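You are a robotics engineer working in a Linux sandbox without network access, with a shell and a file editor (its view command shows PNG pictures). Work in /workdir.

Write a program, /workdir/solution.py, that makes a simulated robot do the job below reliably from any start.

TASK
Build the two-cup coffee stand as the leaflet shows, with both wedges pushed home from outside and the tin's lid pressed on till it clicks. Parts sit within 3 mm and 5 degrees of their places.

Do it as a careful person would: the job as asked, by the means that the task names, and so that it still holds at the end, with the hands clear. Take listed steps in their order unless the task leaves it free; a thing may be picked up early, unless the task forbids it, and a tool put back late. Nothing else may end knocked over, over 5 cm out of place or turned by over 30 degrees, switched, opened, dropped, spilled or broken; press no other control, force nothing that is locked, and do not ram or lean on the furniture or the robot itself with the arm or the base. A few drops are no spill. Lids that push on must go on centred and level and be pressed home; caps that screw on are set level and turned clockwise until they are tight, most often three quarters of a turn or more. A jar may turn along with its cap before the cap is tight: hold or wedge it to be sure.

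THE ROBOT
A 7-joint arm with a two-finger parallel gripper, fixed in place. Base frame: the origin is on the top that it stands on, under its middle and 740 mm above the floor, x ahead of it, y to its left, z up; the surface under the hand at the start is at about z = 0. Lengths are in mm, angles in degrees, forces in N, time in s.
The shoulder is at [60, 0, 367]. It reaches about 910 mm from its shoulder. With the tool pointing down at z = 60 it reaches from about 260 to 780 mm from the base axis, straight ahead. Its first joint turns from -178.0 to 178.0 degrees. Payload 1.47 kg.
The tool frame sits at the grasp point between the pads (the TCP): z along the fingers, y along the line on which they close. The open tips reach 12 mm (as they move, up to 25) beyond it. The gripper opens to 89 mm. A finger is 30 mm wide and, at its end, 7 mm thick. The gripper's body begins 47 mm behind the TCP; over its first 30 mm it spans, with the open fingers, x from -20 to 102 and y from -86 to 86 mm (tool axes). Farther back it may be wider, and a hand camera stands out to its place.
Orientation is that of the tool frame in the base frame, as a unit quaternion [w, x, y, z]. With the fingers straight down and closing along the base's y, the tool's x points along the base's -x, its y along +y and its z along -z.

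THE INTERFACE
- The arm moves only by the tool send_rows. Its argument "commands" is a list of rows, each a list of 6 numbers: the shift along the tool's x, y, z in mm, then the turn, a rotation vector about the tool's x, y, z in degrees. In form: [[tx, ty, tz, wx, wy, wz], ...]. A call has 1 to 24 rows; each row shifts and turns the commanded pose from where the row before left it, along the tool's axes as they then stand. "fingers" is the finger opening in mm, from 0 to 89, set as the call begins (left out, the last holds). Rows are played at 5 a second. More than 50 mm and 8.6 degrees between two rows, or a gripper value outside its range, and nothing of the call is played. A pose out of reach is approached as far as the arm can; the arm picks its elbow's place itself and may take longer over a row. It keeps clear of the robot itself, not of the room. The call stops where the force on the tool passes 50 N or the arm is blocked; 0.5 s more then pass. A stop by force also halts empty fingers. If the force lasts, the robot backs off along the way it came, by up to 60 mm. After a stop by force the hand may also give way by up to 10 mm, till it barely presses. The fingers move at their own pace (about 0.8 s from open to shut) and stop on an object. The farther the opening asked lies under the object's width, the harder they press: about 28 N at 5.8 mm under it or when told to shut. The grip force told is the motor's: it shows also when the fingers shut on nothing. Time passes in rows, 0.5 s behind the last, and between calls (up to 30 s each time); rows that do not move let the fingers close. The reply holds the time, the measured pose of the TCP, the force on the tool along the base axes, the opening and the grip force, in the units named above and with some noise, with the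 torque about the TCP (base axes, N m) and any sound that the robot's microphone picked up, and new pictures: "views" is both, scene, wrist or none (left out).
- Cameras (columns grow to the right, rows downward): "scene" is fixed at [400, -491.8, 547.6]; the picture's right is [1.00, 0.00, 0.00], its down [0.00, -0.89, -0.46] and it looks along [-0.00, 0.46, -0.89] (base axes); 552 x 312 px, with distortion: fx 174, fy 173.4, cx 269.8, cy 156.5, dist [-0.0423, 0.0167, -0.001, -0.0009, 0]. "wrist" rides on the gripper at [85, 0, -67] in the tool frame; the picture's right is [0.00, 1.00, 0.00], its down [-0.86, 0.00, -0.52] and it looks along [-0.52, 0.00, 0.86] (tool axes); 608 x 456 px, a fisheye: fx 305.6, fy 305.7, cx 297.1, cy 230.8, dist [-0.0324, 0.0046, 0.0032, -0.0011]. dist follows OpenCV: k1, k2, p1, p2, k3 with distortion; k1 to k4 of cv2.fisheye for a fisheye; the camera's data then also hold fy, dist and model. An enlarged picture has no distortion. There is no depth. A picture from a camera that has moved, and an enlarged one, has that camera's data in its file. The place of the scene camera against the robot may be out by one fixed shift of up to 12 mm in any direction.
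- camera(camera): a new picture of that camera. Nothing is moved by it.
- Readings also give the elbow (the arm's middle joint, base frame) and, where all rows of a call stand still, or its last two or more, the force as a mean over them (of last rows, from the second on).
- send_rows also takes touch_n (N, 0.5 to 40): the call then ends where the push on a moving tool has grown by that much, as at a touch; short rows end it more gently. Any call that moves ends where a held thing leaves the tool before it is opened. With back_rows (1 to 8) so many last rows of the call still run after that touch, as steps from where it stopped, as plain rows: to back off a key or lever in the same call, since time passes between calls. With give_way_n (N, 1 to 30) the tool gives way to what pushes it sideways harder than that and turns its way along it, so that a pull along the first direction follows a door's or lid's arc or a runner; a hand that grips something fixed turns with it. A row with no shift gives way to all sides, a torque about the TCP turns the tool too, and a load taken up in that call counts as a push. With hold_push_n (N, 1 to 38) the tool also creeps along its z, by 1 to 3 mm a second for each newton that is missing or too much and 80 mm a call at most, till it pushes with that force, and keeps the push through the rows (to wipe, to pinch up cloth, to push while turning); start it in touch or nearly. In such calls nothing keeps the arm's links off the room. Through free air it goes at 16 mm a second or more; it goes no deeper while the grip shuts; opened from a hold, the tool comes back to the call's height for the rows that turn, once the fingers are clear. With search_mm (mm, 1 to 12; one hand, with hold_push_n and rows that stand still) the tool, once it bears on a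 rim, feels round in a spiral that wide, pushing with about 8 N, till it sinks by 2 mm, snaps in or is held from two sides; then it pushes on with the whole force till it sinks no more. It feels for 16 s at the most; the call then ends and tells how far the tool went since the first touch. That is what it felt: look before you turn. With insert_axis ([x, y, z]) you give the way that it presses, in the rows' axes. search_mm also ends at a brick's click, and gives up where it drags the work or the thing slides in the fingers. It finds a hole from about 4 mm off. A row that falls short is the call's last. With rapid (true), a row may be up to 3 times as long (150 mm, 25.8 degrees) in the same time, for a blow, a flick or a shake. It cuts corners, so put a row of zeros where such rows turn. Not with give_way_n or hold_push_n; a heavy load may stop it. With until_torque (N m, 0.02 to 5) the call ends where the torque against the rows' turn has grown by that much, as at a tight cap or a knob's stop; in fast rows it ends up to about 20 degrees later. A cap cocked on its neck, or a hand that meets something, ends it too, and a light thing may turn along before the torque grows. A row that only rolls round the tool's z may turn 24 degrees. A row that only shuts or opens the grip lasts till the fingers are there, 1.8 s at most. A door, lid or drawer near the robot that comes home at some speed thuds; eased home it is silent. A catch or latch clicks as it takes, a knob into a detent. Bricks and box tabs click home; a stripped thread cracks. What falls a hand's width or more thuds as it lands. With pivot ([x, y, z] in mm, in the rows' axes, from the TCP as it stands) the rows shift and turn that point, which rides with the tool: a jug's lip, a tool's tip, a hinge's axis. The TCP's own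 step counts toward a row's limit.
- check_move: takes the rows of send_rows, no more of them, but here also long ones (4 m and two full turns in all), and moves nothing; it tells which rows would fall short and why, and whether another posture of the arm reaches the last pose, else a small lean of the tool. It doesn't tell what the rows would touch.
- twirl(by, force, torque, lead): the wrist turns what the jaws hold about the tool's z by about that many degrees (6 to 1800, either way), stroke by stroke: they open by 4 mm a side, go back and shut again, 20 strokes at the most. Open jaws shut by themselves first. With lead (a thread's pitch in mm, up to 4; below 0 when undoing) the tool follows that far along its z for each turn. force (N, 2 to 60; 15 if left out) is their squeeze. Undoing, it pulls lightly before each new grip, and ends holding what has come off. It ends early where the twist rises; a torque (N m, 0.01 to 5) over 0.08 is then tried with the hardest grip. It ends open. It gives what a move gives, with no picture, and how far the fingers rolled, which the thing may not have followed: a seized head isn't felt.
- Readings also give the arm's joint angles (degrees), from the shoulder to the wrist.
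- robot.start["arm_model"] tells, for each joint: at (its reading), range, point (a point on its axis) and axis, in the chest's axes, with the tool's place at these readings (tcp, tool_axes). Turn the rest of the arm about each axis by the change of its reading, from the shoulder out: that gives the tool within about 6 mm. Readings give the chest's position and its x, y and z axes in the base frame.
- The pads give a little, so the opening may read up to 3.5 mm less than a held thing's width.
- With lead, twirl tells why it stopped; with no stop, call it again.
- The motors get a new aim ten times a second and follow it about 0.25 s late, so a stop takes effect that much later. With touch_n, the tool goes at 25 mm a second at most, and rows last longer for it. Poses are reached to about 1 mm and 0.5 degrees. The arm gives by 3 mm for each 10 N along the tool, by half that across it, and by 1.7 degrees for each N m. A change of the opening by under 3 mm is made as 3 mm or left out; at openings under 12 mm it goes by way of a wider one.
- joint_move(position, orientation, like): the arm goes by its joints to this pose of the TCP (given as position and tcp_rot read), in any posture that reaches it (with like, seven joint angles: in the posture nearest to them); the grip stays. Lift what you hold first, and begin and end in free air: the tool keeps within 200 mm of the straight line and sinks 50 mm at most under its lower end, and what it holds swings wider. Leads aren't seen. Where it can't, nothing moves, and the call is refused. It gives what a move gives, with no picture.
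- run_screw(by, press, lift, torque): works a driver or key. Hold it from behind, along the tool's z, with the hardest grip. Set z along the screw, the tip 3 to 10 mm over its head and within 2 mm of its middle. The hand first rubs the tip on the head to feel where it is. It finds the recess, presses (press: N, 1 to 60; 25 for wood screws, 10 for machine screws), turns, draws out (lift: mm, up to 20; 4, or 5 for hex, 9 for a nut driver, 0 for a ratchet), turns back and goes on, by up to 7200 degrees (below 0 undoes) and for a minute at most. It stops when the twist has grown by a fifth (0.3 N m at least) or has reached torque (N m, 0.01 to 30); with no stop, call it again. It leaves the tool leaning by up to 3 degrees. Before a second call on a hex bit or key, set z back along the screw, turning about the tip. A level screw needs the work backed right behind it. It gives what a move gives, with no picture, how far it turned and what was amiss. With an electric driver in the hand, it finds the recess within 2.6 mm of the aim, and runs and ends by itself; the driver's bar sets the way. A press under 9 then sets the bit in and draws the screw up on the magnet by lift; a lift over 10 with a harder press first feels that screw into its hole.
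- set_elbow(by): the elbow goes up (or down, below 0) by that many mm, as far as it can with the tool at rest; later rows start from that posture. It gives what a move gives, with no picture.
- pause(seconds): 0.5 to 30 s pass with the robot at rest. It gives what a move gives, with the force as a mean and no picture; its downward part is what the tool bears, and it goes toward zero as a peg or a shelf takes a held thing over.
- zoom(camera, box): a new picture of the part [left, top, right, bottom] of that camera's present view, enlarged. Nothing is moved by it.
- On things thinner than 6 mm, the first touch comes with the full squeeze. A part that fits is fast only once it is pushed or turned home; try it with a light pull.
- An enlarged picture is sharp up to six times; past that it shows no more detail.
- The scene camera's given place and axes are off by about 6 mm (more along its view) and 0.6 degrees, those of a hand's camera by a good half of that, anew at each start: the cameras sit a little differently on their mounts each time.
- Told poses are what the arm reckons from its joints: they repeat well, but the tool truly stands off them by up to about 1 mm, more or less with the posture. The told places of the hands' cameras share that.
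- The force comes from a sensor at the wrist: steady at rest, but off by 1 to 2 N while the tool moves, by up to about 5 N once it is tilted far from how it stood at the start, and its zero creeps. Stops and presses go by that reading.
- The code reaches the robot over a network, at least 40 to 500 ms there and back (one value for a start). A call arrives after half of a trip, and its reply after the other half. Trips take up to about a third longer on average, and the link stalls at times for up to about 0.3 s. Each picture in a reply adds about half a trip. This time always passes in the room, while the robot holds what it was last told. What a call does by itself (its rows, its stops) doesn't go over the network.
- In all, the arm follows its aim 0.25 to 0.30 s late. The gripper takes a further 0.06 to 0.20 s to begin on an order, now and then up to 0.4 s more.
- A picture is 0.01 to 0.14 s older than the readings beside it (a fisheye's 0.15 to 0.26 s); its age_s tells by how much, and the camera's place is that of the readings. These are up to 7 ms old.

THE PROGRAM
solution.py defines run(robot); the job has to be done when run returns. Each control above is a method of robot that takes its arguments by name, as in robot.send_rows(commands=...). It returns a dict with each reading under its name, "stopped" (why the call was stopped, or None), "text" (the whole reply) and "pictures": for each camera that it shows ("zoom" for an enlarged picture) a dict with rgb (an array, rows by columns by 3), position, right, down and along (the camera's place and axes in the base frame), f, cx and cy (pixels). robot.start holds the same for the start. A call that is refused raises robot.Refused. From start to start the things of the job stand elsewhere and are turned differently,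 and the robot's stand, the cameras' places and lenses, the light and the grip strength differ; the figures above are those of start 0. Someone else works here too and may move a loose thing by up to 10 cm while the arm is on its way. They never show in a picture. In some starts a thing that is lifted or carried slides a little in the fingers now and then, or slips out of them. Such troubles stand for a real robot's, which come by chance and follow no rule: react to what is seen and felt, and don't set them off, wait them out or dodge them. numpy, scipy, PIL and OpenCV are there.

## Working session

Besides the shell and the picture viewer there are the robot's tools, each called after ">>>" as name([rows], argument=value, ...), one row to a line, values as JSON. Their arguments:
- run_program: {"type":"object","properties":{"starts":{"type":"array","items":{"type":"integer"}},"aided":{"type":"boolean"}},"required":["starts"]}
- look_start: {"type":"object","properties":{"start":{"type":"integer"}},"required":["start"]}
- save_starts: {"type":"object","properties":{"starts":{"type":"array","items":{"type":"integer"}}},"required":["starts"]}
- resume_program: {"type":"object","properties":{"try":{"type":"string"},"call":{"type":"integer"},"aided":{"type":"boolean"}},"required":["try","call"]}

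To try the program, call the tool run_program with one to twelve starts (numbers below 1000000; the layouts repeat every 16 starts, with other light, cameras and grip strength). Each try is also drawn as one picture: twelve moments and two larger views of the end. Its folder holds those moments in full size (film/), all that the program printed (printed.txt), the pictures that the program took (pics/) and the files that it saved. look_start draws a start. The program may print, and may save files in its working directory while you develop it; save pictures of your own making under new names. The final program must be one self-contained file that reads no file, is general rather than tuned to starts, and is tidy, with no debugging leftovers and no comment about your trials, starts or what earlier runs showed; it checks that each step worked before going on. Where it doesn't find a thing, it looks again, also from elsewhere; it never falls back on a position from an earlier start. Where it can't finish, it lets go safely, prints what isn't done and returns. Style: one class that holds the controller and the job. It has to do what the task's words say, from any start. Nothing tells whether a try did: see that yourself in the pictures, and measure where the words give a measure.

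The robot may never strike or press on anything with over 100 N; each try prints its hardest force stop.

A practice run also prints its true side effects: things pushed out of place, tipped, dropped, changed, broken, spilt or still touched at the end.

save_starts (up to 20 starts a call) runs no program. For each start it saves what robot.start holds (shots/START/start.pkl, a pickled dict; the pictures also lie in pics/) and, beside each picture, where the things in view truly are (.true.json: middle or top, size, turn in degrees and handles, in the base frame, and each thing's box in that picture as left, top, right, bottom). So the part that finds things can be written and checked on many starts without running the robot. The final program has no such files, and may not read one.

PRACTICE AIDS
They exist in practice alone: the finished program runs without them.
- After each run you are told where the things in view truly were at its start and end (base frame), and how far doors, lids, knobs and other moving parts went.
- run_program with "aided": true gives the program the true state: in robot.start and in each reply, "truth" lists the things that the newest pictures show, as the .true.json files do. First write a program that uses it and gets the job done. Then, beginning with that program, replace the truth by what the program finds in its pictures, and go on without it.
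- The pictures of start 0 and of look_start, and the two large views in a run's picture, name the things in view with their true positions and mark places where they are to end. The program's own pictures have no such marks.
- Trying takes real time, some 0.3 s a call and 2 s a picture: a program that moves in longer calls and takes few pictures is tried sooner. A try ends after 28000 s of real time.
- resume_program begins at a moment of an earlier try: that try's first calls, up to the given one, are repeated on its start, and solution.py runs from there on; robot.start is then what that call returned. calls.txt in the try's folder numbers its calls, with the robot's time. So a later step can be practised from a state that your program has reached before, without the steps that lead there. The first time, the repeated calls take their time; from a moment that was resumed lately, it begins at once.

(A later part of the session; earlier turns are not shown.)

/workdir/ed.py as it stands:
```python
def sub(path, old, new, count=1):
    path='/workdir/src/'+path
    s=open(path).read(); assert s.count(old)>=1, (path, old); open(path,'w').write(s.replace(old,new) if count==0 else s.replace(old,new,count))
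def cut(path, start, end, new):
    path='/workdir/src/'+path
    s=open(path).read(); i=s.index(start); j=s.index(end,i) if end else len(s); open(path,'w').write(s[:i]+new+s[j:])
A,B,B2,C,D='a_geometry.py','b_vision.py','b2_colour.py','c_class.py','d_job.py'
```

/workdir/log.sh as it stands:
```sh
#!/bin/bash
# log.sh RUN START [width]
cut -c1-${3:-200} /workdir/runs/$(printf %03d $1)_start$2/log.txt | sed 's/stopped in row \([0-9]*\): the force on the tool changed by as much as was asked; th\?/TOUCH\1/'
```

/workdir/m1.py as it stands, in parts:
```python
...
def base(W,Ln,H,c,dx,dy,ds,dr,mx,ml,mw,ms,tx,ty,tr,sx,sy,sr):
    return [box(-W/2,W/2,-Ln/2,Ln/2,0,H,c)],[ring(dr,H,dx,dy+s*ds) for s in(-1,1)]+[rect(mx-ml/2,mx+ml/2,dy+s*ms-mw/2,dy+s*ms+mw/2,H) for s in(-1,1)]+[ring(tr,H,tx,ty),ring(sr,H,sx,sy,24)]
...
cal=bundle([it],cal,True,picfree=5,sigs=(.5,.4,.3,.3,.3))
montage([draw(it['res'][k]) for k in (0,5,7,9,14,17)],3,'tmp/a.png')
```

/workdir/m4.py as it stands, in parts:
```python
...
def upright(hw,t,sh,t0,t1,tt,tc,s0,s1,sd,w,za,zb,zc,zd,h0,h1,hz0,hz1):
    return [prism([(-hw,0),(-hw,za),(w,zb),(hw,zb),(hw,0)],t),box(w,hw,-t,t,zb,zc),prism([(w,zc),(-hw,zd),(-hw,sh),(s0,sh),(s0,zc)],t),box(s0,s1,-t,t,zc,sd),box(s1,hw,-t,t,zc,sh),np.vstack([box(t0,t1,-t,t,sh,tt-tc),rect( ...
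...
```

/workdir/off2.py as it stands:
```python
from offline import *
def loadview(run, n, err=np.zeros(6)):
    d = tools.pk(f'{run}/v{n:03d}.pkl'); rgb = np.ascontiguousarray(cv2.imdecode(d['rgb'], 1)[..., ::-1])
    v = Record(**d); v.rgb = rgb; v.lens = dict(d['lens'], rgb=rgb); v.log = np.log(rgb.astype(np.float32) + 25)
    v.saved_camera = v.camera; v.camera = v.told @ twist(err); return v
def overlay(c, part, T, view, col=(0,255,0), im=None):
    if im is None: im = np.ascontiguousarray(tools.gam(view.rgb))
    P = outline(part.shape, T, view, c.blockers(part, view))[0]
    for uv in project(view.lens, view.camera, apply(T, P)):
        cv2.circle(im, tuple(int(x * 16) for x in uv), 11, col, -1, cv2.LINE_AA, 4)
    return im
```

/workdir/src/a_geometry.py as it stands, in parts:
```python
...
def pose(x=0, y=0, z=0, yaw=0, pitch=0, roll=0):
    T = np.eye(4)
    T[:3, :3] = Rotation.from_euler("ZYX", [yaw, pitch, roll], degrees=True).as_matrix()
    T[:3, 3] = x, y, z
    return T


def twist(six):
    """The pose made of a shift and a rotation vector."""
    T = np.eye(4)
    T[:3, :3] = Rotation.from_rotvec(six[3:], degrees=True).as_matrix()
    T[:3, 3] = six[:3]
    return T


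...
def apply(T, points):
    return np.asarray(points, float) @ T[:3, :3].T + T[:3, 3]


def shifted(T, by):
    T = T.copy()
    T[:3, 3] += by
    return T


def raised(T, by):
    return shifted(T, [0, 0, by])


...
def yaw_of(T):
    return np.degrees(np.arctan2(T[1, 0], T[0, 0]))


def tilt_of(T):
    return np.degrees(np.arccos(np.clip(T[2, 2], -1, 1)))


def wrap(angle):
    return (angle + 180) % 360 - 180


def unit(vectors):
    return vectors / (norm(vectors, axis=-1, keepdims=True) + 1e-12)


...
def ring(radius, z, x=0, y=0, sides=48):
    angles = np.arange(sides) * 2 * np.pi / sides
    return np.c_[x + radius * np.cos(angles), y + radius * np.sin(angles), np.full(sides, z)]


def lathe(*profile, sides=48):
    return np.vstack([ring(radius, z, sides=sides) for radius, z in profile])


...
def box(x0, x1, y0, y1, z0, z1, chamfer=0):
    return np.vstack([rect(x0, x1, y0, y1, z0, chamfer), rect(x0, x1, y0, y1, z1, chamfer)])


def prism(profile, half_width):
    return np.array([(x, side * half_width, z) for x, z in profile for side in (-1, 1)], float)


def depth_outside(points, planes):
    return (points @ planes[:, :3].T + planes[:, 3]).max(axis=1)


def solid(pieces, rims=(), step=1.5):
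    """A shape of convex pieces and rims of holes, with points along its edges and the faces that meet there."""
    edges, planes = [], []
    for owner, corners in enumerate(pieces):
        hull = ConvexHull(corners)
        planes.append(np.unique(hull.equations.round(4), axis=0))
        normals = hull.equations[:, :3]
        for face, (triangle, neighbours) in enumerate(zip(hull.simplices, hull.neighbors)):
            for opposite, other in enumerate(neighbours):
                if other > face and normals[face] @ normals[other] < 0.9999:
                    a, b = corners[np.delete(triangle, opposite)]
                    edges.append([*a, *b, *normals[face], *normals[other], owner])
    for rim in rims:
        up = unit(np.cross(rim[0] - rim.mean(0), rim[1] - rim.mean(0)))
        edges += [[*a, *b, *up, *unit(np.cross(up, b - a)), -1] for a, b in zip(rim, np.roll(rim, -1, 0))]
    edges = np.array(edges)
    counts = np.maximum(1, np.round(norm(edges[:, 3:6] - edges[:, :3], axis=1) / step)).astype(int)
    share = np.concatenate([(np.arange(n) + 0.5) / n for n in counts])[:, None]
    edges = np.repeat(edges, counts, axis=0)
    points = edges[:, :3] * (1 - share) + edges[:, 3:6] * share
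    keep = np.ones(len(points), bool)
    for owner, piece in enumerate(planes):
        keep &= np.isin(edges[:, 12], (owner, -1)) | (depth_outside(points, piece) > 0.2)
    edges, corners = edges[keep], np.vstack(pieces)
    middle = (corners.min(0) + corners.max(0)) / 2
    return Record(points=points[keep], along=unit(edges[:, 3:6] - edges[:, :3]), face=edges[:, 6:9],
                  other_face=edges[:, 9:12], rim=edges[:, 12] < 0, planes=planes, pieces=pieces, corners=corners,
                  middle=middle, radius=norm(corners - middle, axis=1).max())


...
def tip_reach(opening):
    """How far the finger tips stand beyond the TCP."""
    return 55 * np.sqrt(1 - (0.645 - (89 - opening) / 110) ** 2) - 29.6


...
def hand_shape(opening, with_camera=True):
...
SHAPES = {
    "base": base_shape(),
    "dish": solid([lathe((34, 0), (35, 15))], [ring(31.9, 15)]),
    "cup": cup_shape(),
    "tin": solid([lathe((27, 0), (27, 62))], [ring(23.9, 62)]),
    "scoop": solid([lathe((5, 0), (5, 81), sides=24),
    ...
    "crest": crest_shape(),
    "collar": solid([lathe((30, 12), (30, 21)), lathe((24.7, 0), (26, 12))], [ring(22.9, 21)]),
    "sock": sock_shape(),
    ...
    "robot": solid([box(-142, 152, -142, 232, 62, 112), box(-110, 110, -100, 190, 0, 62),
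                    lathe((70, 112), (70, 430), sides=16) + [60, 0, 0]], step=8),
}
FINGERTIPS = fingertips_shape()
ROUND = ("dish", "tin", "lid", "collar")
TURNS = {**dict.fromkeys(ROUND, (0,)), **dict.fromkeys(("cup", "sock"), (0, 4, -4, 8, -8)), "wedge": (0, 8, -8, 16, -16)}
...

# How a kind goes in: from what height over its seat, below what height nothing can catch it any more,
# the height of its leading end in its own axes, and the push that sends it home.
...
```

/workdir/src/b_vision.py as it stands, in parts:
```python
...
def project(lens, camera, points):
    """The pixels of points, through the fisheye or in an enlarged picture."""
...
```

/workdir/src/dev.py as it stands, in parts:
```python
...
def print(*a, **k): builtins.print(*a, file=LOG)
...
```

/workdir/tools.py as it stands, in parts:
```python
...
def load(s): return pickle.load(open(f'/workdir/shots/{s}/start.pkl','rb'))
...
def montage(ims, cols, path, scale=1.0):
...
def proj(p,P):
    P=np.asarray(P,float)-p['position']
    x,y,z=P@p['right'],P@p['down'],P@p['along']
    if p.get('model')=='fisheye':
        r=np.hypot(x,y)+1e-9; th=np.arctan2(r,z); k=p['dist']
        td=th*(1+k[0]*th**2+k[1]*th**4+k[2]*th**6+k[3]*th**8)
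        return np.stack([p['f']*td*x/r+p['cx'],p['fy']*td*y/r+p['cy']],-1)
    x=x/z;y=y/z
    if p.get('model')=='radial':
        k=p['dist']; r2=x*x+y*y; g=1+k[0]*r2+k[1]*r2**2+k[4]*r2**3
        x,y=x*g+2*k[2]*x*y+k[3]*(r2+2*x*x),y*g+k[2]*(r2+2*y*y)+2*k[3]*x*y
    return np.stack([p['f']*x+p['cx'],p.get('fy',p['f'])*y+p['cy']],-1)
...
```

```bash
cd /workdir && ./log.sh 32 16 170 | sed -n 150,290p | grep -v "send_\|before press"
```

```text
  after press [ 1.57 -0.42 -1.01 -0.14  0.02  0.07]
 v80 upright ok 0.93 at [ 337.7 -115.2   27.5   -0.5    0.1    0.1] d [-0.3  0.1 -0.3  0.1  0.1 -0.3] TRUE[-0.9  0.4 -1. ] y1 t0/0
  SEATED upright [-0.25  0.1  -0.25  0.09  0.15 -0.33] nominal [-0.25  0.1  -0.25] []
== 10 rail: call 399 t 572.3 cpu 48
 grip rail #0 lean 0 yaw -90 spin 0 room 17.8
 v81 rail ok 0.95 at [375.5  95.4  12.   -0.3   0.   -0. ] d [ 0.   0.1  0.  -0.   0.  -0.1] TRUE[-0.5 -0.4 -0. ] y0 t0/0
 v82 rail ok 0.98 at [375.5  95.8  12.   -0.2   0.   -0. ] d [-0.   0.4 -0.  -0.  -0.   0. ] TRUE[-0.5 -0.8 -0. ] y0 t0/0
 v83 held rail 0.98 0.98 at [ 353.9 -215.2  234.6   -0.3   -0.1   -0.1] d [ 0.1 -0.  -0.1  0.   0.   0. ] TRUE[ 0.1 -0.8 -0.6] y0 t0/0
  after press [ 0.57 -0.21 -1.26 -0.04  0.01 -0.  ]
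 v84 rail ok 0.86 at [ 353.8 -214.9  141.4   -0.     0.1    0.4] d [0.2 0.5 0.1 0.4 0.1 0.2] TRUE[-0.8 -1.  -1.4] y0 t0/0
  SEATED rail [0.22 0.51 0.07 0.42 0.1  0.2 ] nominal [0.22 0.51 0.07] []
== 11 board: call 427 t 613.3 cpu 49
 grip board #2 lean 25 yaw 167 spin None room 25.0
 v85 board ok 0.89 at [227.5  74.9  -0.  -13.3  -0.   -0. ] d [ 1.  -0.6 -0.   0.  -0.  -0. ] TRUE[-1.5  0.1  0. ] y0 t0/0
 v86 board ok 0.81 at [226.7  74.4   0.  -13.2  -0.   -0. ] d [-0.6 -0.7  0.  -0.   0.   0.1] TRUE[-0.7  0.6 -0. ] y0 t0/0
 spot [280.   100.     0.    -3.24   0.     0.  ] 0.1
 grip board #0 lean 0 yaw 177 spin 0 room 25.0
 v87 board ok 0.81 at [283.1 100.    0.   -3.4  -0.    0. ] d [ 3.3  0.3  0.   0.  -0.  -0.2] TRUE[-1.1 -1.  -0. ] y0 t0/0
 v88 board ok 0.78 at [283.1  99.5   0.   -3.4   0.    0. ] d [ 0.  -0.4  0.   0.   0.   0. ] TRUE[-1.1 -0.5 -0. ] y0 t0/0
 v89 held board 0.82 0.86 at [ 313.8 -216.2  277.6   -0.5    0.1    0. ] d [ 0.7 -0.8 -0.   0.  -0.   0.1] TRUE[-0.8  0.2 -0.6] y0 t0/0
  after press [ 0.46 -0.83 -0.59 -0.17  0.09 -0.09]
 v90 board ok 0.83 at [ 313.6 -215.9  188.6   -0.4   -0.2    0.2] d [ 0.5 -0.7 -0.7  0.2 -0.2 -0.2] TRUE[-1.6 -0.  -0.6] y0 t0/0
  SEATED board [ 0.53 -0.7  -0.69  0.21 -0.16 -0.21] nominal [ 0.53 -0.7  -0.69] []
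== 12 wedge: call 473 t 683.7 cpu 51
 grip wedge #1 lean 0 yaw -131 spin 0 room 18.2
 v91 wedge ok 0.99 at [ 320.  -501.2    0.   -41.3   -0.    -0. ] d [ 0.2 -0.6  0.  -0.  -0.  -0.2] TRUE[-0.6  0.9  0.1] y0 t0/0
 v92 wedge ok 0.93 at [ 319.6 -500.7    0.   -41.1   -0.    -0. ] d [-0.6  0.1  0.  -0.  -0.   0.2] TRUE[-0.3  0.4  0.1] y0 t0/0
 v93 held wedge 0.84 0.84 at [329.  -60.3 253.  -90.3  -0.    0.1] d [ 0.2 -0.  -0.1 -0.  -0.1 -0. ] TRUE[0.1 0.5 0.1] y0 t0/0
 v94 upright ok 0.84 at [ 337.7 -114.9   27.5   -0.5    0.1    0.1] d [ 0.   0.3 -0.  -0.   0.   0. ] TRUE[-1.   0.1 -1. ] y1 t0/0
 v95 wedge ok 0.97 at [328.7 -76.3 203.  -90.6   0.2  -0.6] d [-5.9 -0.7 -0.1 -0.5  0.1 -0. ] TRUE[0.3 0.5 2.1] y0 t1/1
 v96 wedge ok 0.98 at [ 329.2 -105.6  203.2  -90.9    0.8    0.2] d [-0.5  0.   0.1  0.4  0.7 -0.3] TRUE[-1.  -0.1  0. ] y0 t1/1
  SEATED wedge [-0.55  0.04  0.11  0.35  0.68 -0.32] nominal [-0.72  0.34 -0.11] []
== 13 wedge: call 519 t 756.5 cpu 53
 grip wedge #0 lean 0 yaw -173 spin 0 room 25.0
 v97 wedge ok 0.99 at [ 120.1 -560.8   -0.    96.2    0.     0. ] d [-0.6 -0.1 -0.   0.   0.  -0.5] TRUE[-1.   0.7  0.1] y0 t0/0
 v98 wedge ok 0.89 at [ 119.8 -560.6    0.    96.3   -0.     0. ] d [ 0.2  0.2  0.   0.  -0.   0.2] TRUE[-0.7  0.5  0.1] y0 t0/0
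 v99 held wedge 0.79 0.79 at [ 328.  -370.3  253.5   89.8   -0.1   -0.2] d [-0.2 -0.2  0.1  0.  -0.   0. ] TRUE[ 0.   0.1 -0.4] y0 t0/0
 v100 upright ok 0.53 at [ 335.9 -315.3   27.1   -0.4    1.     0.2] d [ 1.2 -0.6  0.  -0.   0.   0. ] TRUE[-0.4  0.5 -0.6] y0 t0/1
 v101 wedge ok 0.97 at [ 327.2 -353.9  202.9   88.5    0.     0.8] d [-5.3  2.3  0.2 -0.1  0.2 -1.1] TRUE[ 0.4 -0.3  1.3] y1 t1/1
 v102 wedge ok 1.00 at [ 328.3 -324.4  202.5   89.2   -0.2   -0. ] d [ 0.3  1.4 -0.3 -1.  -0.  -0.4] TRUE[-0.4  0.2  0.6] y0 t0/0
  SEATED wedge [ 0.29  1.36 -0.28 -0.97 -0.01 -0.39] nominal [-0.11 -0.23 -0.83] []
== 14 crest: call 566 t 826.1 cpu 54
 grip crest #0 lean 0 yaw 90 spin 0 room 24.1
 v103 crest ok 0.90 at [445.7  54.9  24.5  -0.2   0.   -0. ] d [ 0.3 -0.2  0.  -0.   0.   0. ] TRUE[-0.7  0.1 -0. ] y0 t0/0
 v104 crest ok 0.96 at [445.2  54.5  24.5   0.1   0.   -0. ] d [-0.5 -0.4 -0.   0.  -0.   0.2] TRUE[-0.2  0.5 -0. ] y0 t0/0
 v105 held crest 0.78 0.94 at [ 351.1 -215.3  258.2   -0.7   -0.    -1.6] d [-0.7  1.8 -0.3 -0.1  0.3 -1.6] TRUE[-0.1 -0.2  2.2] y0 t0/2
 v106 board ok 0.91 at [ 313.  -215.7  188.6   -0.4   -0.2    0.2] d [-0.6  0.2  0.   0.   0.   0. ] TRUE[ 0.   0.8 -0.6] y0 t0/0
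  after press [ 0.78 -1.96 -1.99  0.2   0.24 -0.97]
 v107 crest ok 1.00 at [ 352.1 -215.6  203.1   -0.2   -0.1    0.3] d [0.6 0.5 0.4 0.1 0.1 0.2] TRUE[-0.1 -0.4 -0.7] y0 t0/0
  SEATED crest [0.62 0.52 0.42 0.07 0.09 0.22] nominal [ 0.53 -0.18 -0.15] []
== 15 collar: call 595 t 867.4 cpu 54
 grip collar #3 lean 0 yaw 48 spin 150 room 25.0
 v108 collar ok 0.68 at [ 174.1 -677.5    0.     3.     0.    -0. ] d [ 0.2 -0.3  0.  -0.   0.  -0.1] TRUE[-0.1  0.5  0.5] y t0/0
 v109 collar ok 0.66 at [ 174.1 -677.2    0.     3.     0.    -0. ] d [-0.   0.3  0.  -0.   0.  -0. ] TRUE[-0.1  0.2  0.5] y t0/0
 v110 held collar 0.94 0.94 at [ 298.  -170.4  249.   149.7   -0.1    0. ] d [ 0.4 -0.7 -0.1  0.   0.   0.2] TRUE[-1.   0.4 -0.5] y t0/0
 v111 board ok 1.00 at [ 314.2 -215.4  188.6   -0.4   -0.2    0.2] d [ 1.2  0.4 -0.  -0.  -0.  -0. ] TRUE[-1.2  0.4 -0.6] y0 t0/0
  after press [-0.93  0.56 -0.97  0.11  0.09  0.05]
 v112 collar ok 1.00 at [ 298.8 -171.2  191.4  149.5   -0.2    0.2] d [-0.2  0.9  0.7  0.5 -0.2 -0. ] TRUE[-0.8  0.2 -0.9] y t0/0
  SEATED collar [-0.24  0.94  0.71  0.5  -0.22 -0.03] nominal [ 1.06 -1.04  0.14] []
== 16 collar: call 624 t 909.5 cpu 55
 grip collar #92 lean -25 yaw 152 spin None room 9.0
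 v113 collar ok 0.71 at [ 359.1 -718.5    0.     1.9   -0.    -0. ] d [-0.3 -0.3  0.   0.   0.   0. ] TRUE[-0.1  0.5  0.5] y t0/0
 v114 collar ok 0.53 at [ 359.3 -718.4    0.     1.9   -0.    -0. ] d [ 0.2  0.1  0.   0.  -0.  -0. ] TRUE[-0.3  0.4  0.5] y t0/0
 spot [ 300.   -560.      0.      1.88    0.      0.  ] 1.4
 v115 held collar 0.93 0.93 at [ 268.9 -543.5   78.4    2.     0.2    0.1] d [ 0.6 -0.6 -0.1 -0.   0.   0.1] TRUE[ 0.   0.5 -0.9] y t0/0
 grip collar #4 lean 0 yaw 62 spin 30 room 20.3
 v116 collar ok 0.74 at [ 299.8 -560.9    0.     1.9    0.     0. ] d [ 0.3 -0.5  0.   0.   0.   0. ] TRUE[-0.8  0.9  0.5] y t0/0
 v117 collar ok 0.67 at [ 299.3 -560.2    0.     1.9    0.    -0. ] d [-0.5  0.6  0.  -0.  -0.  -0. ] TRUE[-0.3  0.2  0.5] y t0/0
 v118 held collar 0.89 0.89 at [ 297.  -260.4  249.2   29.8   -0.2    0.2] d [ 0.3 -0.6 -0.1  0.  -0.   0.1] TRUE[ 0.1  0.4 -0.7] y t0/0
 v119 board ok 0.99 at [ 313.6 -216.3  188.6   -0.4   -0.2    0.2] d [-0.7 -0.9  0.   0.   0.   0. ] TRUE[-0.5  1.4 -0.6] y0 t0/0
  after press [ 0.19 -0.46 -0.15  0.25 -0.01  0.19]
 v120 collar ok 1.00 at [ 298.3 -261.6  191.    29.6   -0.3    0.3] d [ 0.3 -0.6  0.5  0.2 -0.1 -0. ] TRUE[-0.3  0.7 -0.5] y t0/0
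  SEATED collar [ 0.32 -0.62  0.55  0.18 -0.09 -0.04] nominal [ 0.95 -1.44 -0.35] []
== 17 sock: call 677 t 992.2 cpu 59
 grip sock #0 lean 0 yaw 180 spin 0 room 9.0
 v121 sock ok 0.91 at [ 460.6 -543.1  110.    -0.4   -0.     0. ] d [ 0.3 -0.4  0.   0.  -0.  -0.2] TRUE[ -1.1   0.9 -45.5] y0 t0/0
 v122 sock ok 0.73 at [ 460.5 -543.2  110.    -0.6   -0.     0. ] d [-0.1 -0.1 -0.  -0.   0.  -0.2] TRUE[ -1.    1.  -45.5] y1 t0/0
   REFUSED joint_move it found no way there; nothing moved [ 240. -170.  375.] [-44. -47.  -0. 147.   0.  80. -44.]
   REFUSED joint_move it found no way there; nothing moved [ 240. -170.  375.] [-44. -47.  -0. 147.   0.  80. -44.]
 v123 held sock 0.67 0.76 at [ 298.7 -169.8  349.2   -0.     1.    -0.2] d [ 0.8 -1.2  0.   0.  -0.   0.9] TRUE[ -1.4  -0.2 -46.2] y0 t0/1
 v124 collar ok 1.00 at [ 298.9 -171.4  191.4  149.5   -0.2    0.2] d [-0.2  0.1 -0.  -0.  -0.  -0. ] TRUE[-0.9  0.4 -0.9] y t0/0
```

```bash
cd /workdir && python - <<'E'
from off2 import *
ims=[]
for n in (1,2,3,4):
    v=loadview('runs/032_start16',n); im=np.ascontiguousarray(tools.gam(v.rgb))
    for x in range(-100,701,100):
        for y in range(-900,501,100):
            u=project(v.lens,v.camera,np.array([x,y,0.]))
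            if 0<u[0]<608 and 0<u[1]<456:
                cv2.circle(im,tuple(int(a) for a in u),2,(255,0,255),-1)
                if y%200==0 and x%200==100: cv2.putText(im,f'{x},{y}',tuple(int(a) for a in u),0,0.35,(255,255,0),1)
    ims.append(im)
tools.montage(ims,2,'tmp/a.png')
E
```

```text
(no output)
```

View /workdir/tmp/a.png

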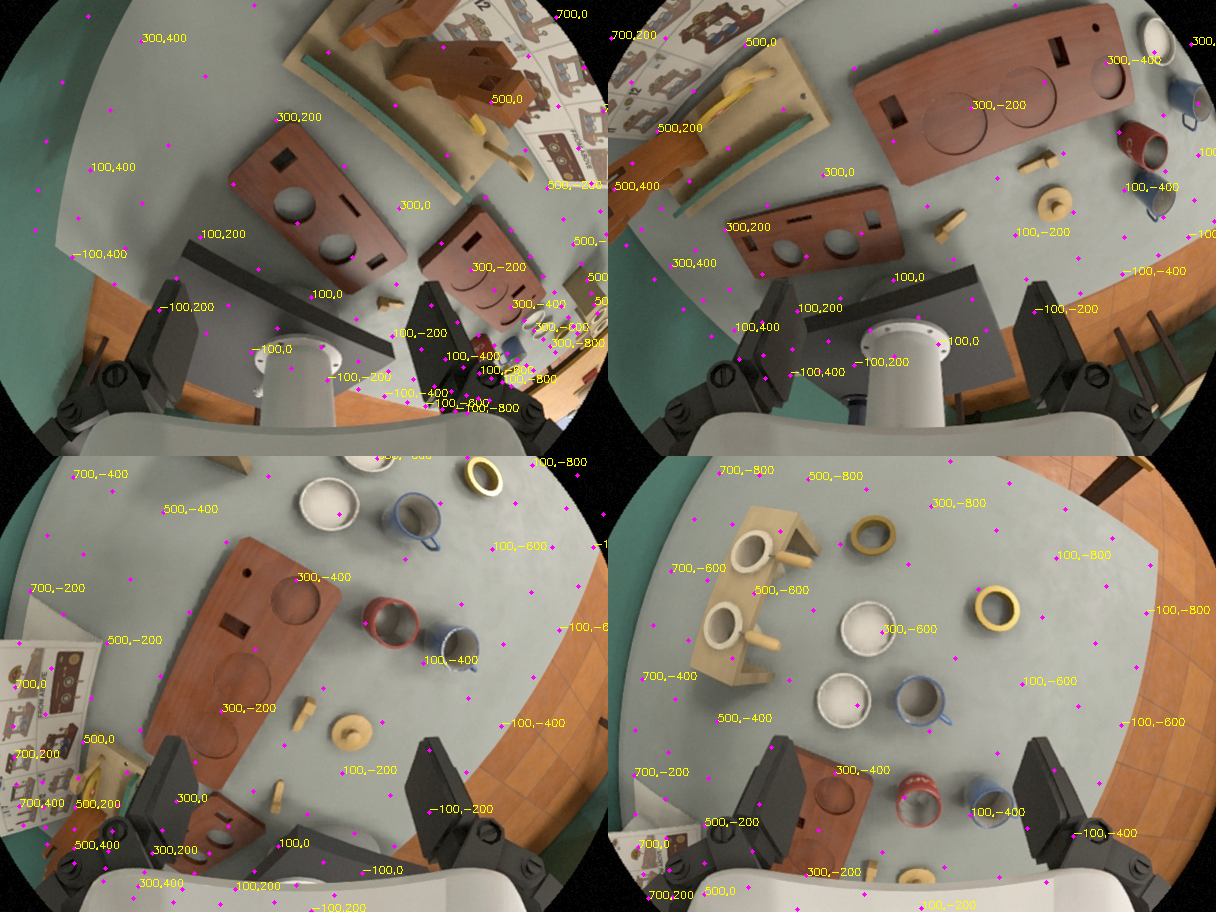

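```bash
cd /workdir && python - <<'E'
from off2 import *
ims=[]
for s in (0,5,9):
    p=tools.load(s)['pictures']['scene']
    im=cv2.resize(tools.gam(p['rgb'])[0:200,230:420],None,fx=3,fy=3,interpolation=cv2.INTER_CUBIC)
    L=100*(s==5)
    P=np.array([(510,-195+L,0),(510,235+L,0),(610,235+L,300),(610,-195+L,300)],float)
    u=(tools.proj(p,P)-[230,0])*3
    cv2.polylines(im,[u.astype(np.int32)],True,(255,0,255),1)
    ims.append(im)
tools.montage(ims,3,'tmp/a.png',0.8)
E
```

```text
(no output)
```

View /workdir/tmp/a.png

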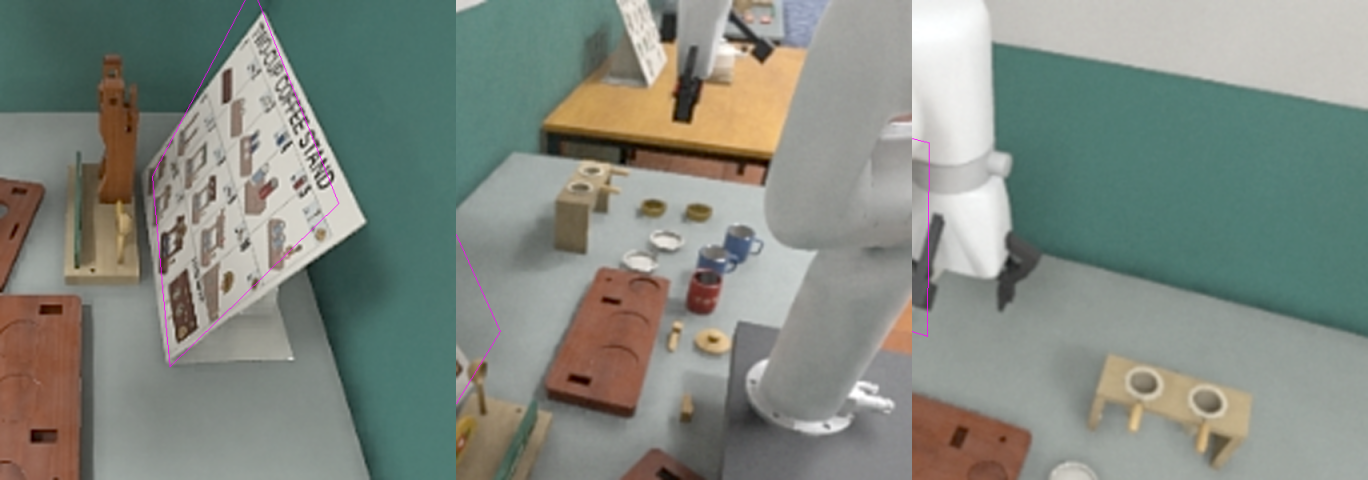

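```bash
cd /workdir && cp -r src tmp/src_032 && python - <<'E'
from ed import *
# ---- geometry
sub(A,'''    return Record(points=points[keep], along=unit(edges[:, 3:6] - edges[:, :3]), face=edges[:, 6:9],
                  other_face=edges[:, 9:12], rim=edges[:, 12] < 0, planes=planes, pieces=pieces, corners=corners,
                  middle=middle, radius=norm(corners - middle, axis=1).max())
''','''    centre = np.average([piece.mean(0) for piece in pieces], axis=0, weights=[ConvexHull(piece).volume for piece in pieces])
    return Record(points=points[keep], along=unit(edges[:, 3:6] - edges[:, :3]), face=edges[:, 6:9],
                  other_face=edges[:, 9:12], rim=edges[:, 12] < 0, planes=planes, pieces=pieces, corners=corners,
                  middle=middle, radius=norm(corners - middle, axis=1).max(), centre=centre)


def lowest(shape, T):
    return apply(T, shape.corners)[:, 2].min()


def highest(shape, T):
    return apply(T, shape.corners)[:, 2].max()


def grounded(shape, T):
    """The pose with the same attitude in which the shape stands on the floor, its middle over the origin."""
    return shifted(T, -np.r_[apply(T, shape.middle)[:2], lowest(shape, T)])
''')
sub(A,'''    "collar": solid([lathe((30, 12), (30, 21)), lathe((24.7, 0), (26, 12))], [ring(22.9, 21)]),''',
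'''    "collar": solid([lathe((30, 12), (30, 21)), lathe((24.7, 0), (26, 12))], [ring(22.9, 21), ring(22.9, 0)[::-1]]),''')
sub(A,'''                    lathe((70, 112), (70, 430), sides=16) + [60, 0, 0]], step=8),
''','''                    lathe((70, 112), (70, 430), sides=16) + [60, 0, 0]], step=8),
    "leaflet and wall": solid([prism([(130, -12), (250, 310), (330, 310), (330, -12)], 225) - [0, 80, 0],
                               box(315, 330, -1100, 400, -12, 800)], step=20),
''')
cut(A,'# How a kind goes in:',None,'''# What each kind goes into, if not the base.
HOLDERS = {"cup": "dish", "lid": "tin", "wedge": "upright", "crest": "board", "collar": "board", "sock": "collar"}

# How a kind goes in: from what height over its seat, below what height nothing can catch it any more, the height of
# its leading end in its own axes, the push that sends it home, how far the hand may lean then, and how far it may be
# left to drop because the fingers reach below its flange.
FITS = {kind: Record(**dict(zip(("depth", "inside", "lead", "push", "lean", "drop"), values))) for kind, values in {
    "dish": (3.5, 1.8, 0, 4, 0, 0),
    "cup": (12, 5, 0, 4, 25, 0),
    "tin": (8, 5, 0, 8, 25, 0),
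    "scoop": (18, 14, 0, 6, 60, 0),
    "lid": (6, 4.5, 0, 38, 0, 0),
    "upright": (16, 11, -16, 10, 60, 0),
    "rail": (48, 22, 10, 10, 60, 0),
    "board": (42, 30, 0, 10, 0, 0),
    "wedge": (2, 0, 0, 3, 0, 0),
    "crest": (12, 8, -12, 10, 60, 0),
    "collar": (12, 8.5, 0, 10, 0, 6),
    "sock": (92, 10, 0, 4, 60, 0),
}.items()}
SEARCH = [(0, 0), (0, 0)] + [spot[:2] for radius, sides in ((0.8, 6), (1.6, 10)) for spot in ring(radius, 0, sides=sides)]


# ---------------------------------------------------------------- grips

AROUND = range(0, 360, 15)


def pinches(point, width, depths, yaws, cost=0, leans=(0, -15, 15, -25, 25, -35, 35, -45, 45, -55, -62)):
    """Ways to pinch a part at a point where it is so wide, with the finger tips so far past that point."""
    return [Record(frame=pose(*point, yaw), width=width, depth=depth, lean=lean,
                   cost=cost + abs(lean) / 3 + 8 * shallow + 4 * rank * (len(yaws) == 2))
            for rank, yaw in enumerate(yaws) for shallow, depth in enumerate(depths) for lean in leans]


PINCHES = {
    "dish": pinches((0, 0, 13), 70, (8.7,), AROUND),
    "cup": pinches((0, 0, 42), 56, (12,), (0, 180)) + pinches((0, 0, 42), 56, (12,), AROUND, 30),
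    "tin": pinches((0, 0, 44), 54, (12,), AROUND),
    "scoop": pinches((3.1, 0, 97), 16, (19,), (90, -90)) + pinches((0, 0, 55), 10, (8,), AROUND, 30),
    "lid": pinches((0, 0, 22), 20, (10,), AROUND) + pinches((0, 0, 8), 56, (8,), AROUND, 50),
    "upright": (pinches((-9, 0, 185), 18, (15,), (180, 0)) + pinches((-9, 0, 180), 28, (12,), (90, -90), 30)
                + pinches((6, 0, 85), 46, (12,), (90, -90), 25)),
    "rail": pinches((0, 30, 38), 8, (16,), (-90,)) + pinches((0, -30, 38), 8, (16,), (90,)),
    "board": (pinches((-15.5, 0, 8), 46, (6,), (180, 0), leans=(0,)) + pinches((-21.5, 0, 9.5), 41, (0,), (180,), leans=(25,))
              + pinches((-9.5, 0, 9.5), 41, (0,), (0,), 4, leans=(25,))),
    "wedge": (pinches((-8, 0, 14), 14, (11.5,), (180, 0)) + pinches((-8, 0, 25), 16, (10.5, 6), (90, -90), 12)
              + pinches((18, 0, 7), 10, (5,), (180, 0), 16)),
    "crest": pinches((0, 0, 30), 6, (16,), (90, -90)),
    "collar": pinches((0, 0, 17), 60, (10, 4), AROUND),
    "sock": pinches((-60, 0, 9), 12, (19, 9), (180, 0)),
}


def grips_for(kind, T):
    """The ways to hold a part that lies at T, each as deep as the surface under it allows; the best first.

    Those that are not final serve only to fetch it to a better spot, or to set it upright.
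    """
    grips, floor = [], 0 if kind == "sock" else lowest(SHAPES[kind], T)
    for number, pinch in enumerate(PINCHES[kind]):
        frame = T @ pinch.frame
        if abs(frame[2, 1]) > 0.14:
            continue
        down = unit(frame[2, 1] * frame[:3, 1] - [0, 0, 1])
        frame[:3, :3] = np.c_[np.cross(frame[:3, 1], down), frame[:3, 1], down]
        sine, cosine, height = abs(np.sin(np.radians(pinch.lean))), np.cos(np.radians(pinch.lean)), frame[2, 3] - floor - 1.5
        depth = min(pinch.depth, height / (sine + cosine))
        aside = np.sign(pinch.lean) * max(0, 15 - (height - depth * cosine) / (sine + 1e-9))
        tool = inv(T) @ frame @ pose(pitch=-pinch.lean) @ pose(-aside, 0, depth - tip_reach(pinch.width - 2))
        final = 180 - tilt_of(tool) < FITS[kind].lean + 8
        grips.append(Record(T=tool, width=pinch.width, opening=pinch.width + 16, lean=pinch.lean, number=number, final=final,
                            cost=pinch.cost + 30 * (not final)))
    return sorted(grips, key=lambda grip: grip.cost)


def way_down(shape, T, grip):
    """How to let go of a part, turned about its pinch, so that it comes to rest as upright as it can; and the cost."""
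    if tilt_of(T) < 10:
        return grounded(shape, pose(yaw=yaw_of(T))), 0
    poses = [grounded(shape, T @ grip.T @ pose(pitch=turn) @ inv(grip.T)) for turn in range(0, 360, 5)]
    heights, count = [apply(at, shape.centre)[2] for at in poses], len(poses)

    def settled(i):
        lower = min(i % count, (i - 1) % count, (i + 1) % count, key=heights.__getitem__)
        return lower if lower == i else settled(lower)

    options = []
    for i, at in enumerate(poses):
        hand, lean = hand_shape(grip.width), 180 - tilt_of(at @ grip.T)
        drop = max(0, 1.5 - lowest(hand, at @ grip.T), 10 - apply(at @ grip.T, hand.pieces[-3])[:, 2].min())
        tilt = max(tilt_of(poses[settled(i + slack)]) for slack in (-2, 0, 2))
        if lean < 66:
            options.append((tilt + drop + abs(wrap(5 * (i - settled(i)))) / 4 + lean / 10, i, drop))
    cost, i, drop = min(options)
    return raised(poses[i], drop), cost


@lru_cache(None)
def rests(kind):
    """The attitudes in which a kind can lie on a level surface."""
    shape, found = SHAPES[kind], []
    hull = ConvexHull(shape.corners).equations
    heights = -(hull[:, :3] @ shape.centre + hull[:, 3])
    for height, down in sorted(zip(heights, hull[:, :3]), key=lambda pair: pair[0]):
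        foot = shape.centre + height * down
        if kind in ROUND:
            down = np.array([norm(down[:2]), 0, down[2]])
        if depth_outside(foot[None], hull)[0] < 0.2 and all(down @ other < 0.93 for other in found):
            found.append(down)
    return [grounded(shape, twist(np.r_[0, 0, 0, Rotation.align_vectors([[0, 0, -1]], [down])[0].as_rotvec(degrees=True)]))
            for down in found]
''')
E
python - <<'E'
import re
s=open('/workdir/src/a_geometry.py').read()
exec(s)
np.set_printoptions(precision=2,suppress=True,linewidth=200)
for k in PINCHES:
    print(k, SHAPES[k].centre, [(round(tilt_of(T)), (-T[2,:3]).round(1).tolist()) for T in rests(k)])
for lean in (0,25,-25):
    g=[g for g in grips_for('dish',pose()) if g.lean==lean][0]; print(lean, lowest(hand_shape(68),g.T), apply(inv(g.T),[0,0,13]), tip_reach(68))
E
```

```text
dish [-0.   0.   7.5] [(180, [0.0, -0.0, 1.0]), (0, [-0.0, -0.0, -1.0]), (86, [1.0, -0.0, -0.1])]
cup [-0.89 -0.   29.09] [(90, [-0.5, -0.8, -0.0]), (90, [-0.5, 0.8, -0.0]), (90, [-0.1, 1.0, -0.0]), (90, [-0.1, -1.0, -0.0]), (90, [0.3, -0.9, -0.0]), (90, [0.3, 0.9, -0.0]), (90, [0.7, 0.8, -0.0]), (90, [0.7, -0.8, -0.0]), (90, [0.9, -0.4, -0.0]), (90, [0.9, 0.4, -0.0]), (90, [1.0, -0.1, -0.0]), (180, [0.0, -0.0, 1.0]), (0, [-0.0, -0.0, -1.0]), (53, [-0.8, -0.2, -0.6]), (133, [-0.7, -0.3, 0.7]), (133, [-0.7, 0.3, 0.7])]
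tin [ 0. -0. 31.] [(90, [1.0, -0.0, -0.0]), (0, [-0.0, -0.0, -1.0]), (180, [0.0, -0.0, 1.0])]
scoop [ 2.38  0.   76.31] [(90, [-1.0, -0.0, -0.0]), (86, [1.0, 0.0, -0.1]), (85, [0.8, -0.6, -0.1]), (85, [0.8, 0.6, -0.1]), (84, [0.2, -1.0, -0.1]), (84, [0.2, 1.0, -0.1]), (0, [-0.0, -0.0, -1.0])]
lid [-0.   -0.    8.36] [(0, [-0.0, -0.0, -1.0]), (180, [0.0, -0.0, 1.0]), (138, [0.7, -0.0, 0.7]), (90, [1.0, -0.0, -0.0])]
upright [-1.06  0.   86.57] [(90, [0.0, 1.0, -0.0]), (90, [-0.0, -1.0, -0.0]), (90, [-1.0, -0.0, -0.0]), (90, [1.0, -0.0, -0.0]), (0, [-0.0, -0.0, -1.0]), (180, [0.0, -0.0, 1.0])]
rail [ 0.    0.   24.94] [(90, [-1.0, -0.0, -0.0]), (90, [1.0, -0.0, -0.0]), (180, [0.0, -0.0, 1.0]), (0, [-0.0, -0.0, -1.0]), (90, [-0.0, -1.0, -0.0]), (90, [0.0, 1.0, -0.0])]
board [0. 0. 7.] [(0, [-0.0, -0.0, -1.0]), (180, [0.0, -0.0, 1.0]), (90, [1.0, -0.0, -0.0]), (90, [-1.0, -0.0, -0.0]), (90, [-0.0, -1.0, -0.0]), (90, [0.0, 1.0, -0.0])]
wedge [4.93 0.   8.89] [(90, [0.1, 1.0, 0.0]), (90, [0.1, -1.0, 0.0]), (0, [-0.0, -0.0, -1.0]), (155, [0.4, -0.0, 0.9]), (143, [0.4, -0.4, 0.8]), (143, [0.4, 0.4, 0.8]), (90, [-1.0, -0.0, -0.0])]
crest [ 0.    0.   23.19] [(90, [-1.0, -0.0, -0.0]), (90, [1.0, -0.0, -0.0]), (174, [0.0, 0.1, 1.0]), (0, [-0.0, -0.0, -1.0])]
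collar [-0.   -0.   11.38] [(180, [0.0, -0.0, 1.0]), (0, [-0.0, -0.0, -1.0]), (66, [0.9, -0.0, -0.4])]
sock [-17.9   -0.     4.44] [(0, [-0.0, -0.0, -1.0]), (171, [0.2, -0.0, 1.0]), (90, [-0.3, -1.0, -0.0]), (90, [-0.3, 1.0, -0.0])]
0 4.300000000008701 [ 0.   0.  10.7] 19.40254457678703
25 1.5000000086651042 [ 6.35  0.   10.75] 19.40254457678703
-25 1.5000000086651042 [-6.35  0.   10.75] 19.40254457678703
```

```bash
cd /workdir && python - <<'E'
from off2 import *
ims=[]
for s in range(16):
    p=tools.load(s)['pictures']['scene']; L=100*(s==5)
    u=tools.proj(p,np.array([460,-585+L,60.]))
    print(s,np.round(p['position']),u.round(),round(p['f']),p['rgb'].shape)
    if 0<u[0]<p['rgb'].shape[1] and 0<u[1]<p['rgb'].shape[0]:
        h=int(p['f']*130/norm(p['position']-np.array([460,-585+L,60.])))
        im=cv2.getRectSubPix(tools.gam(p['rgb']),(2*h,2*h),tuple(map(float,u)))
        im=cv2.resize(im,(300,300),interpolation=cv2.INTER_CUBIC); cv2.putText(im,str(s),(5,20),0,.7,(255,255,0),2); ims.append(im)
tools.montage(ims,5,'tmp/a.png',0.8)
E
```

```text
0 [ 400. -492.  548.] [296. 289.] 174 (312, 552, 3)
1 [ 395. -496.  547.] [258. 269.] 174 (312, 552, 3)
2 [ 396. -643.  548.] [304. 238.] 188 (312, 552, 3)
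3 [ 394. -643.  708.] [307. 293.] 244 (312, 552, 3)
4 [  51. -642.  708.] [408. 221.] 227 (312, 552, 3)
5 [224. 488. 551.] [286.  84.] 208 (312, 552, 3)
6 [ 393. -644.  708.] [305. 297.] 219 (312, 552, 3)
7 [ 225. -642.  548.] [328. 191.] 174 (312, 552, 3)
8 [  54. -494.  707.] [387. 199.] 198 (312, 552, 3)
9 [  59. -497.  708.] [333. 171.] 216 (312, 552, 3)
10 [ 229. -499.  708.] [301. 195.] 174 (312, 552, 3)
11 [  55. -495.  707.] [369. 175.] 193 (312, 552, 3)
12 [ 396. -643.  708.] [307. 278.] 268 (312, 552, 3)
13 [ 394. -643.  708.] [308. 295.] 251 (312, 552, 3)
14 [ 224. -497.  706.] [332. 175.] 194 (312, 552, 3)
15 [ 224. -644.  707.] [322. 190.] 218 (312, 552, 3)
```

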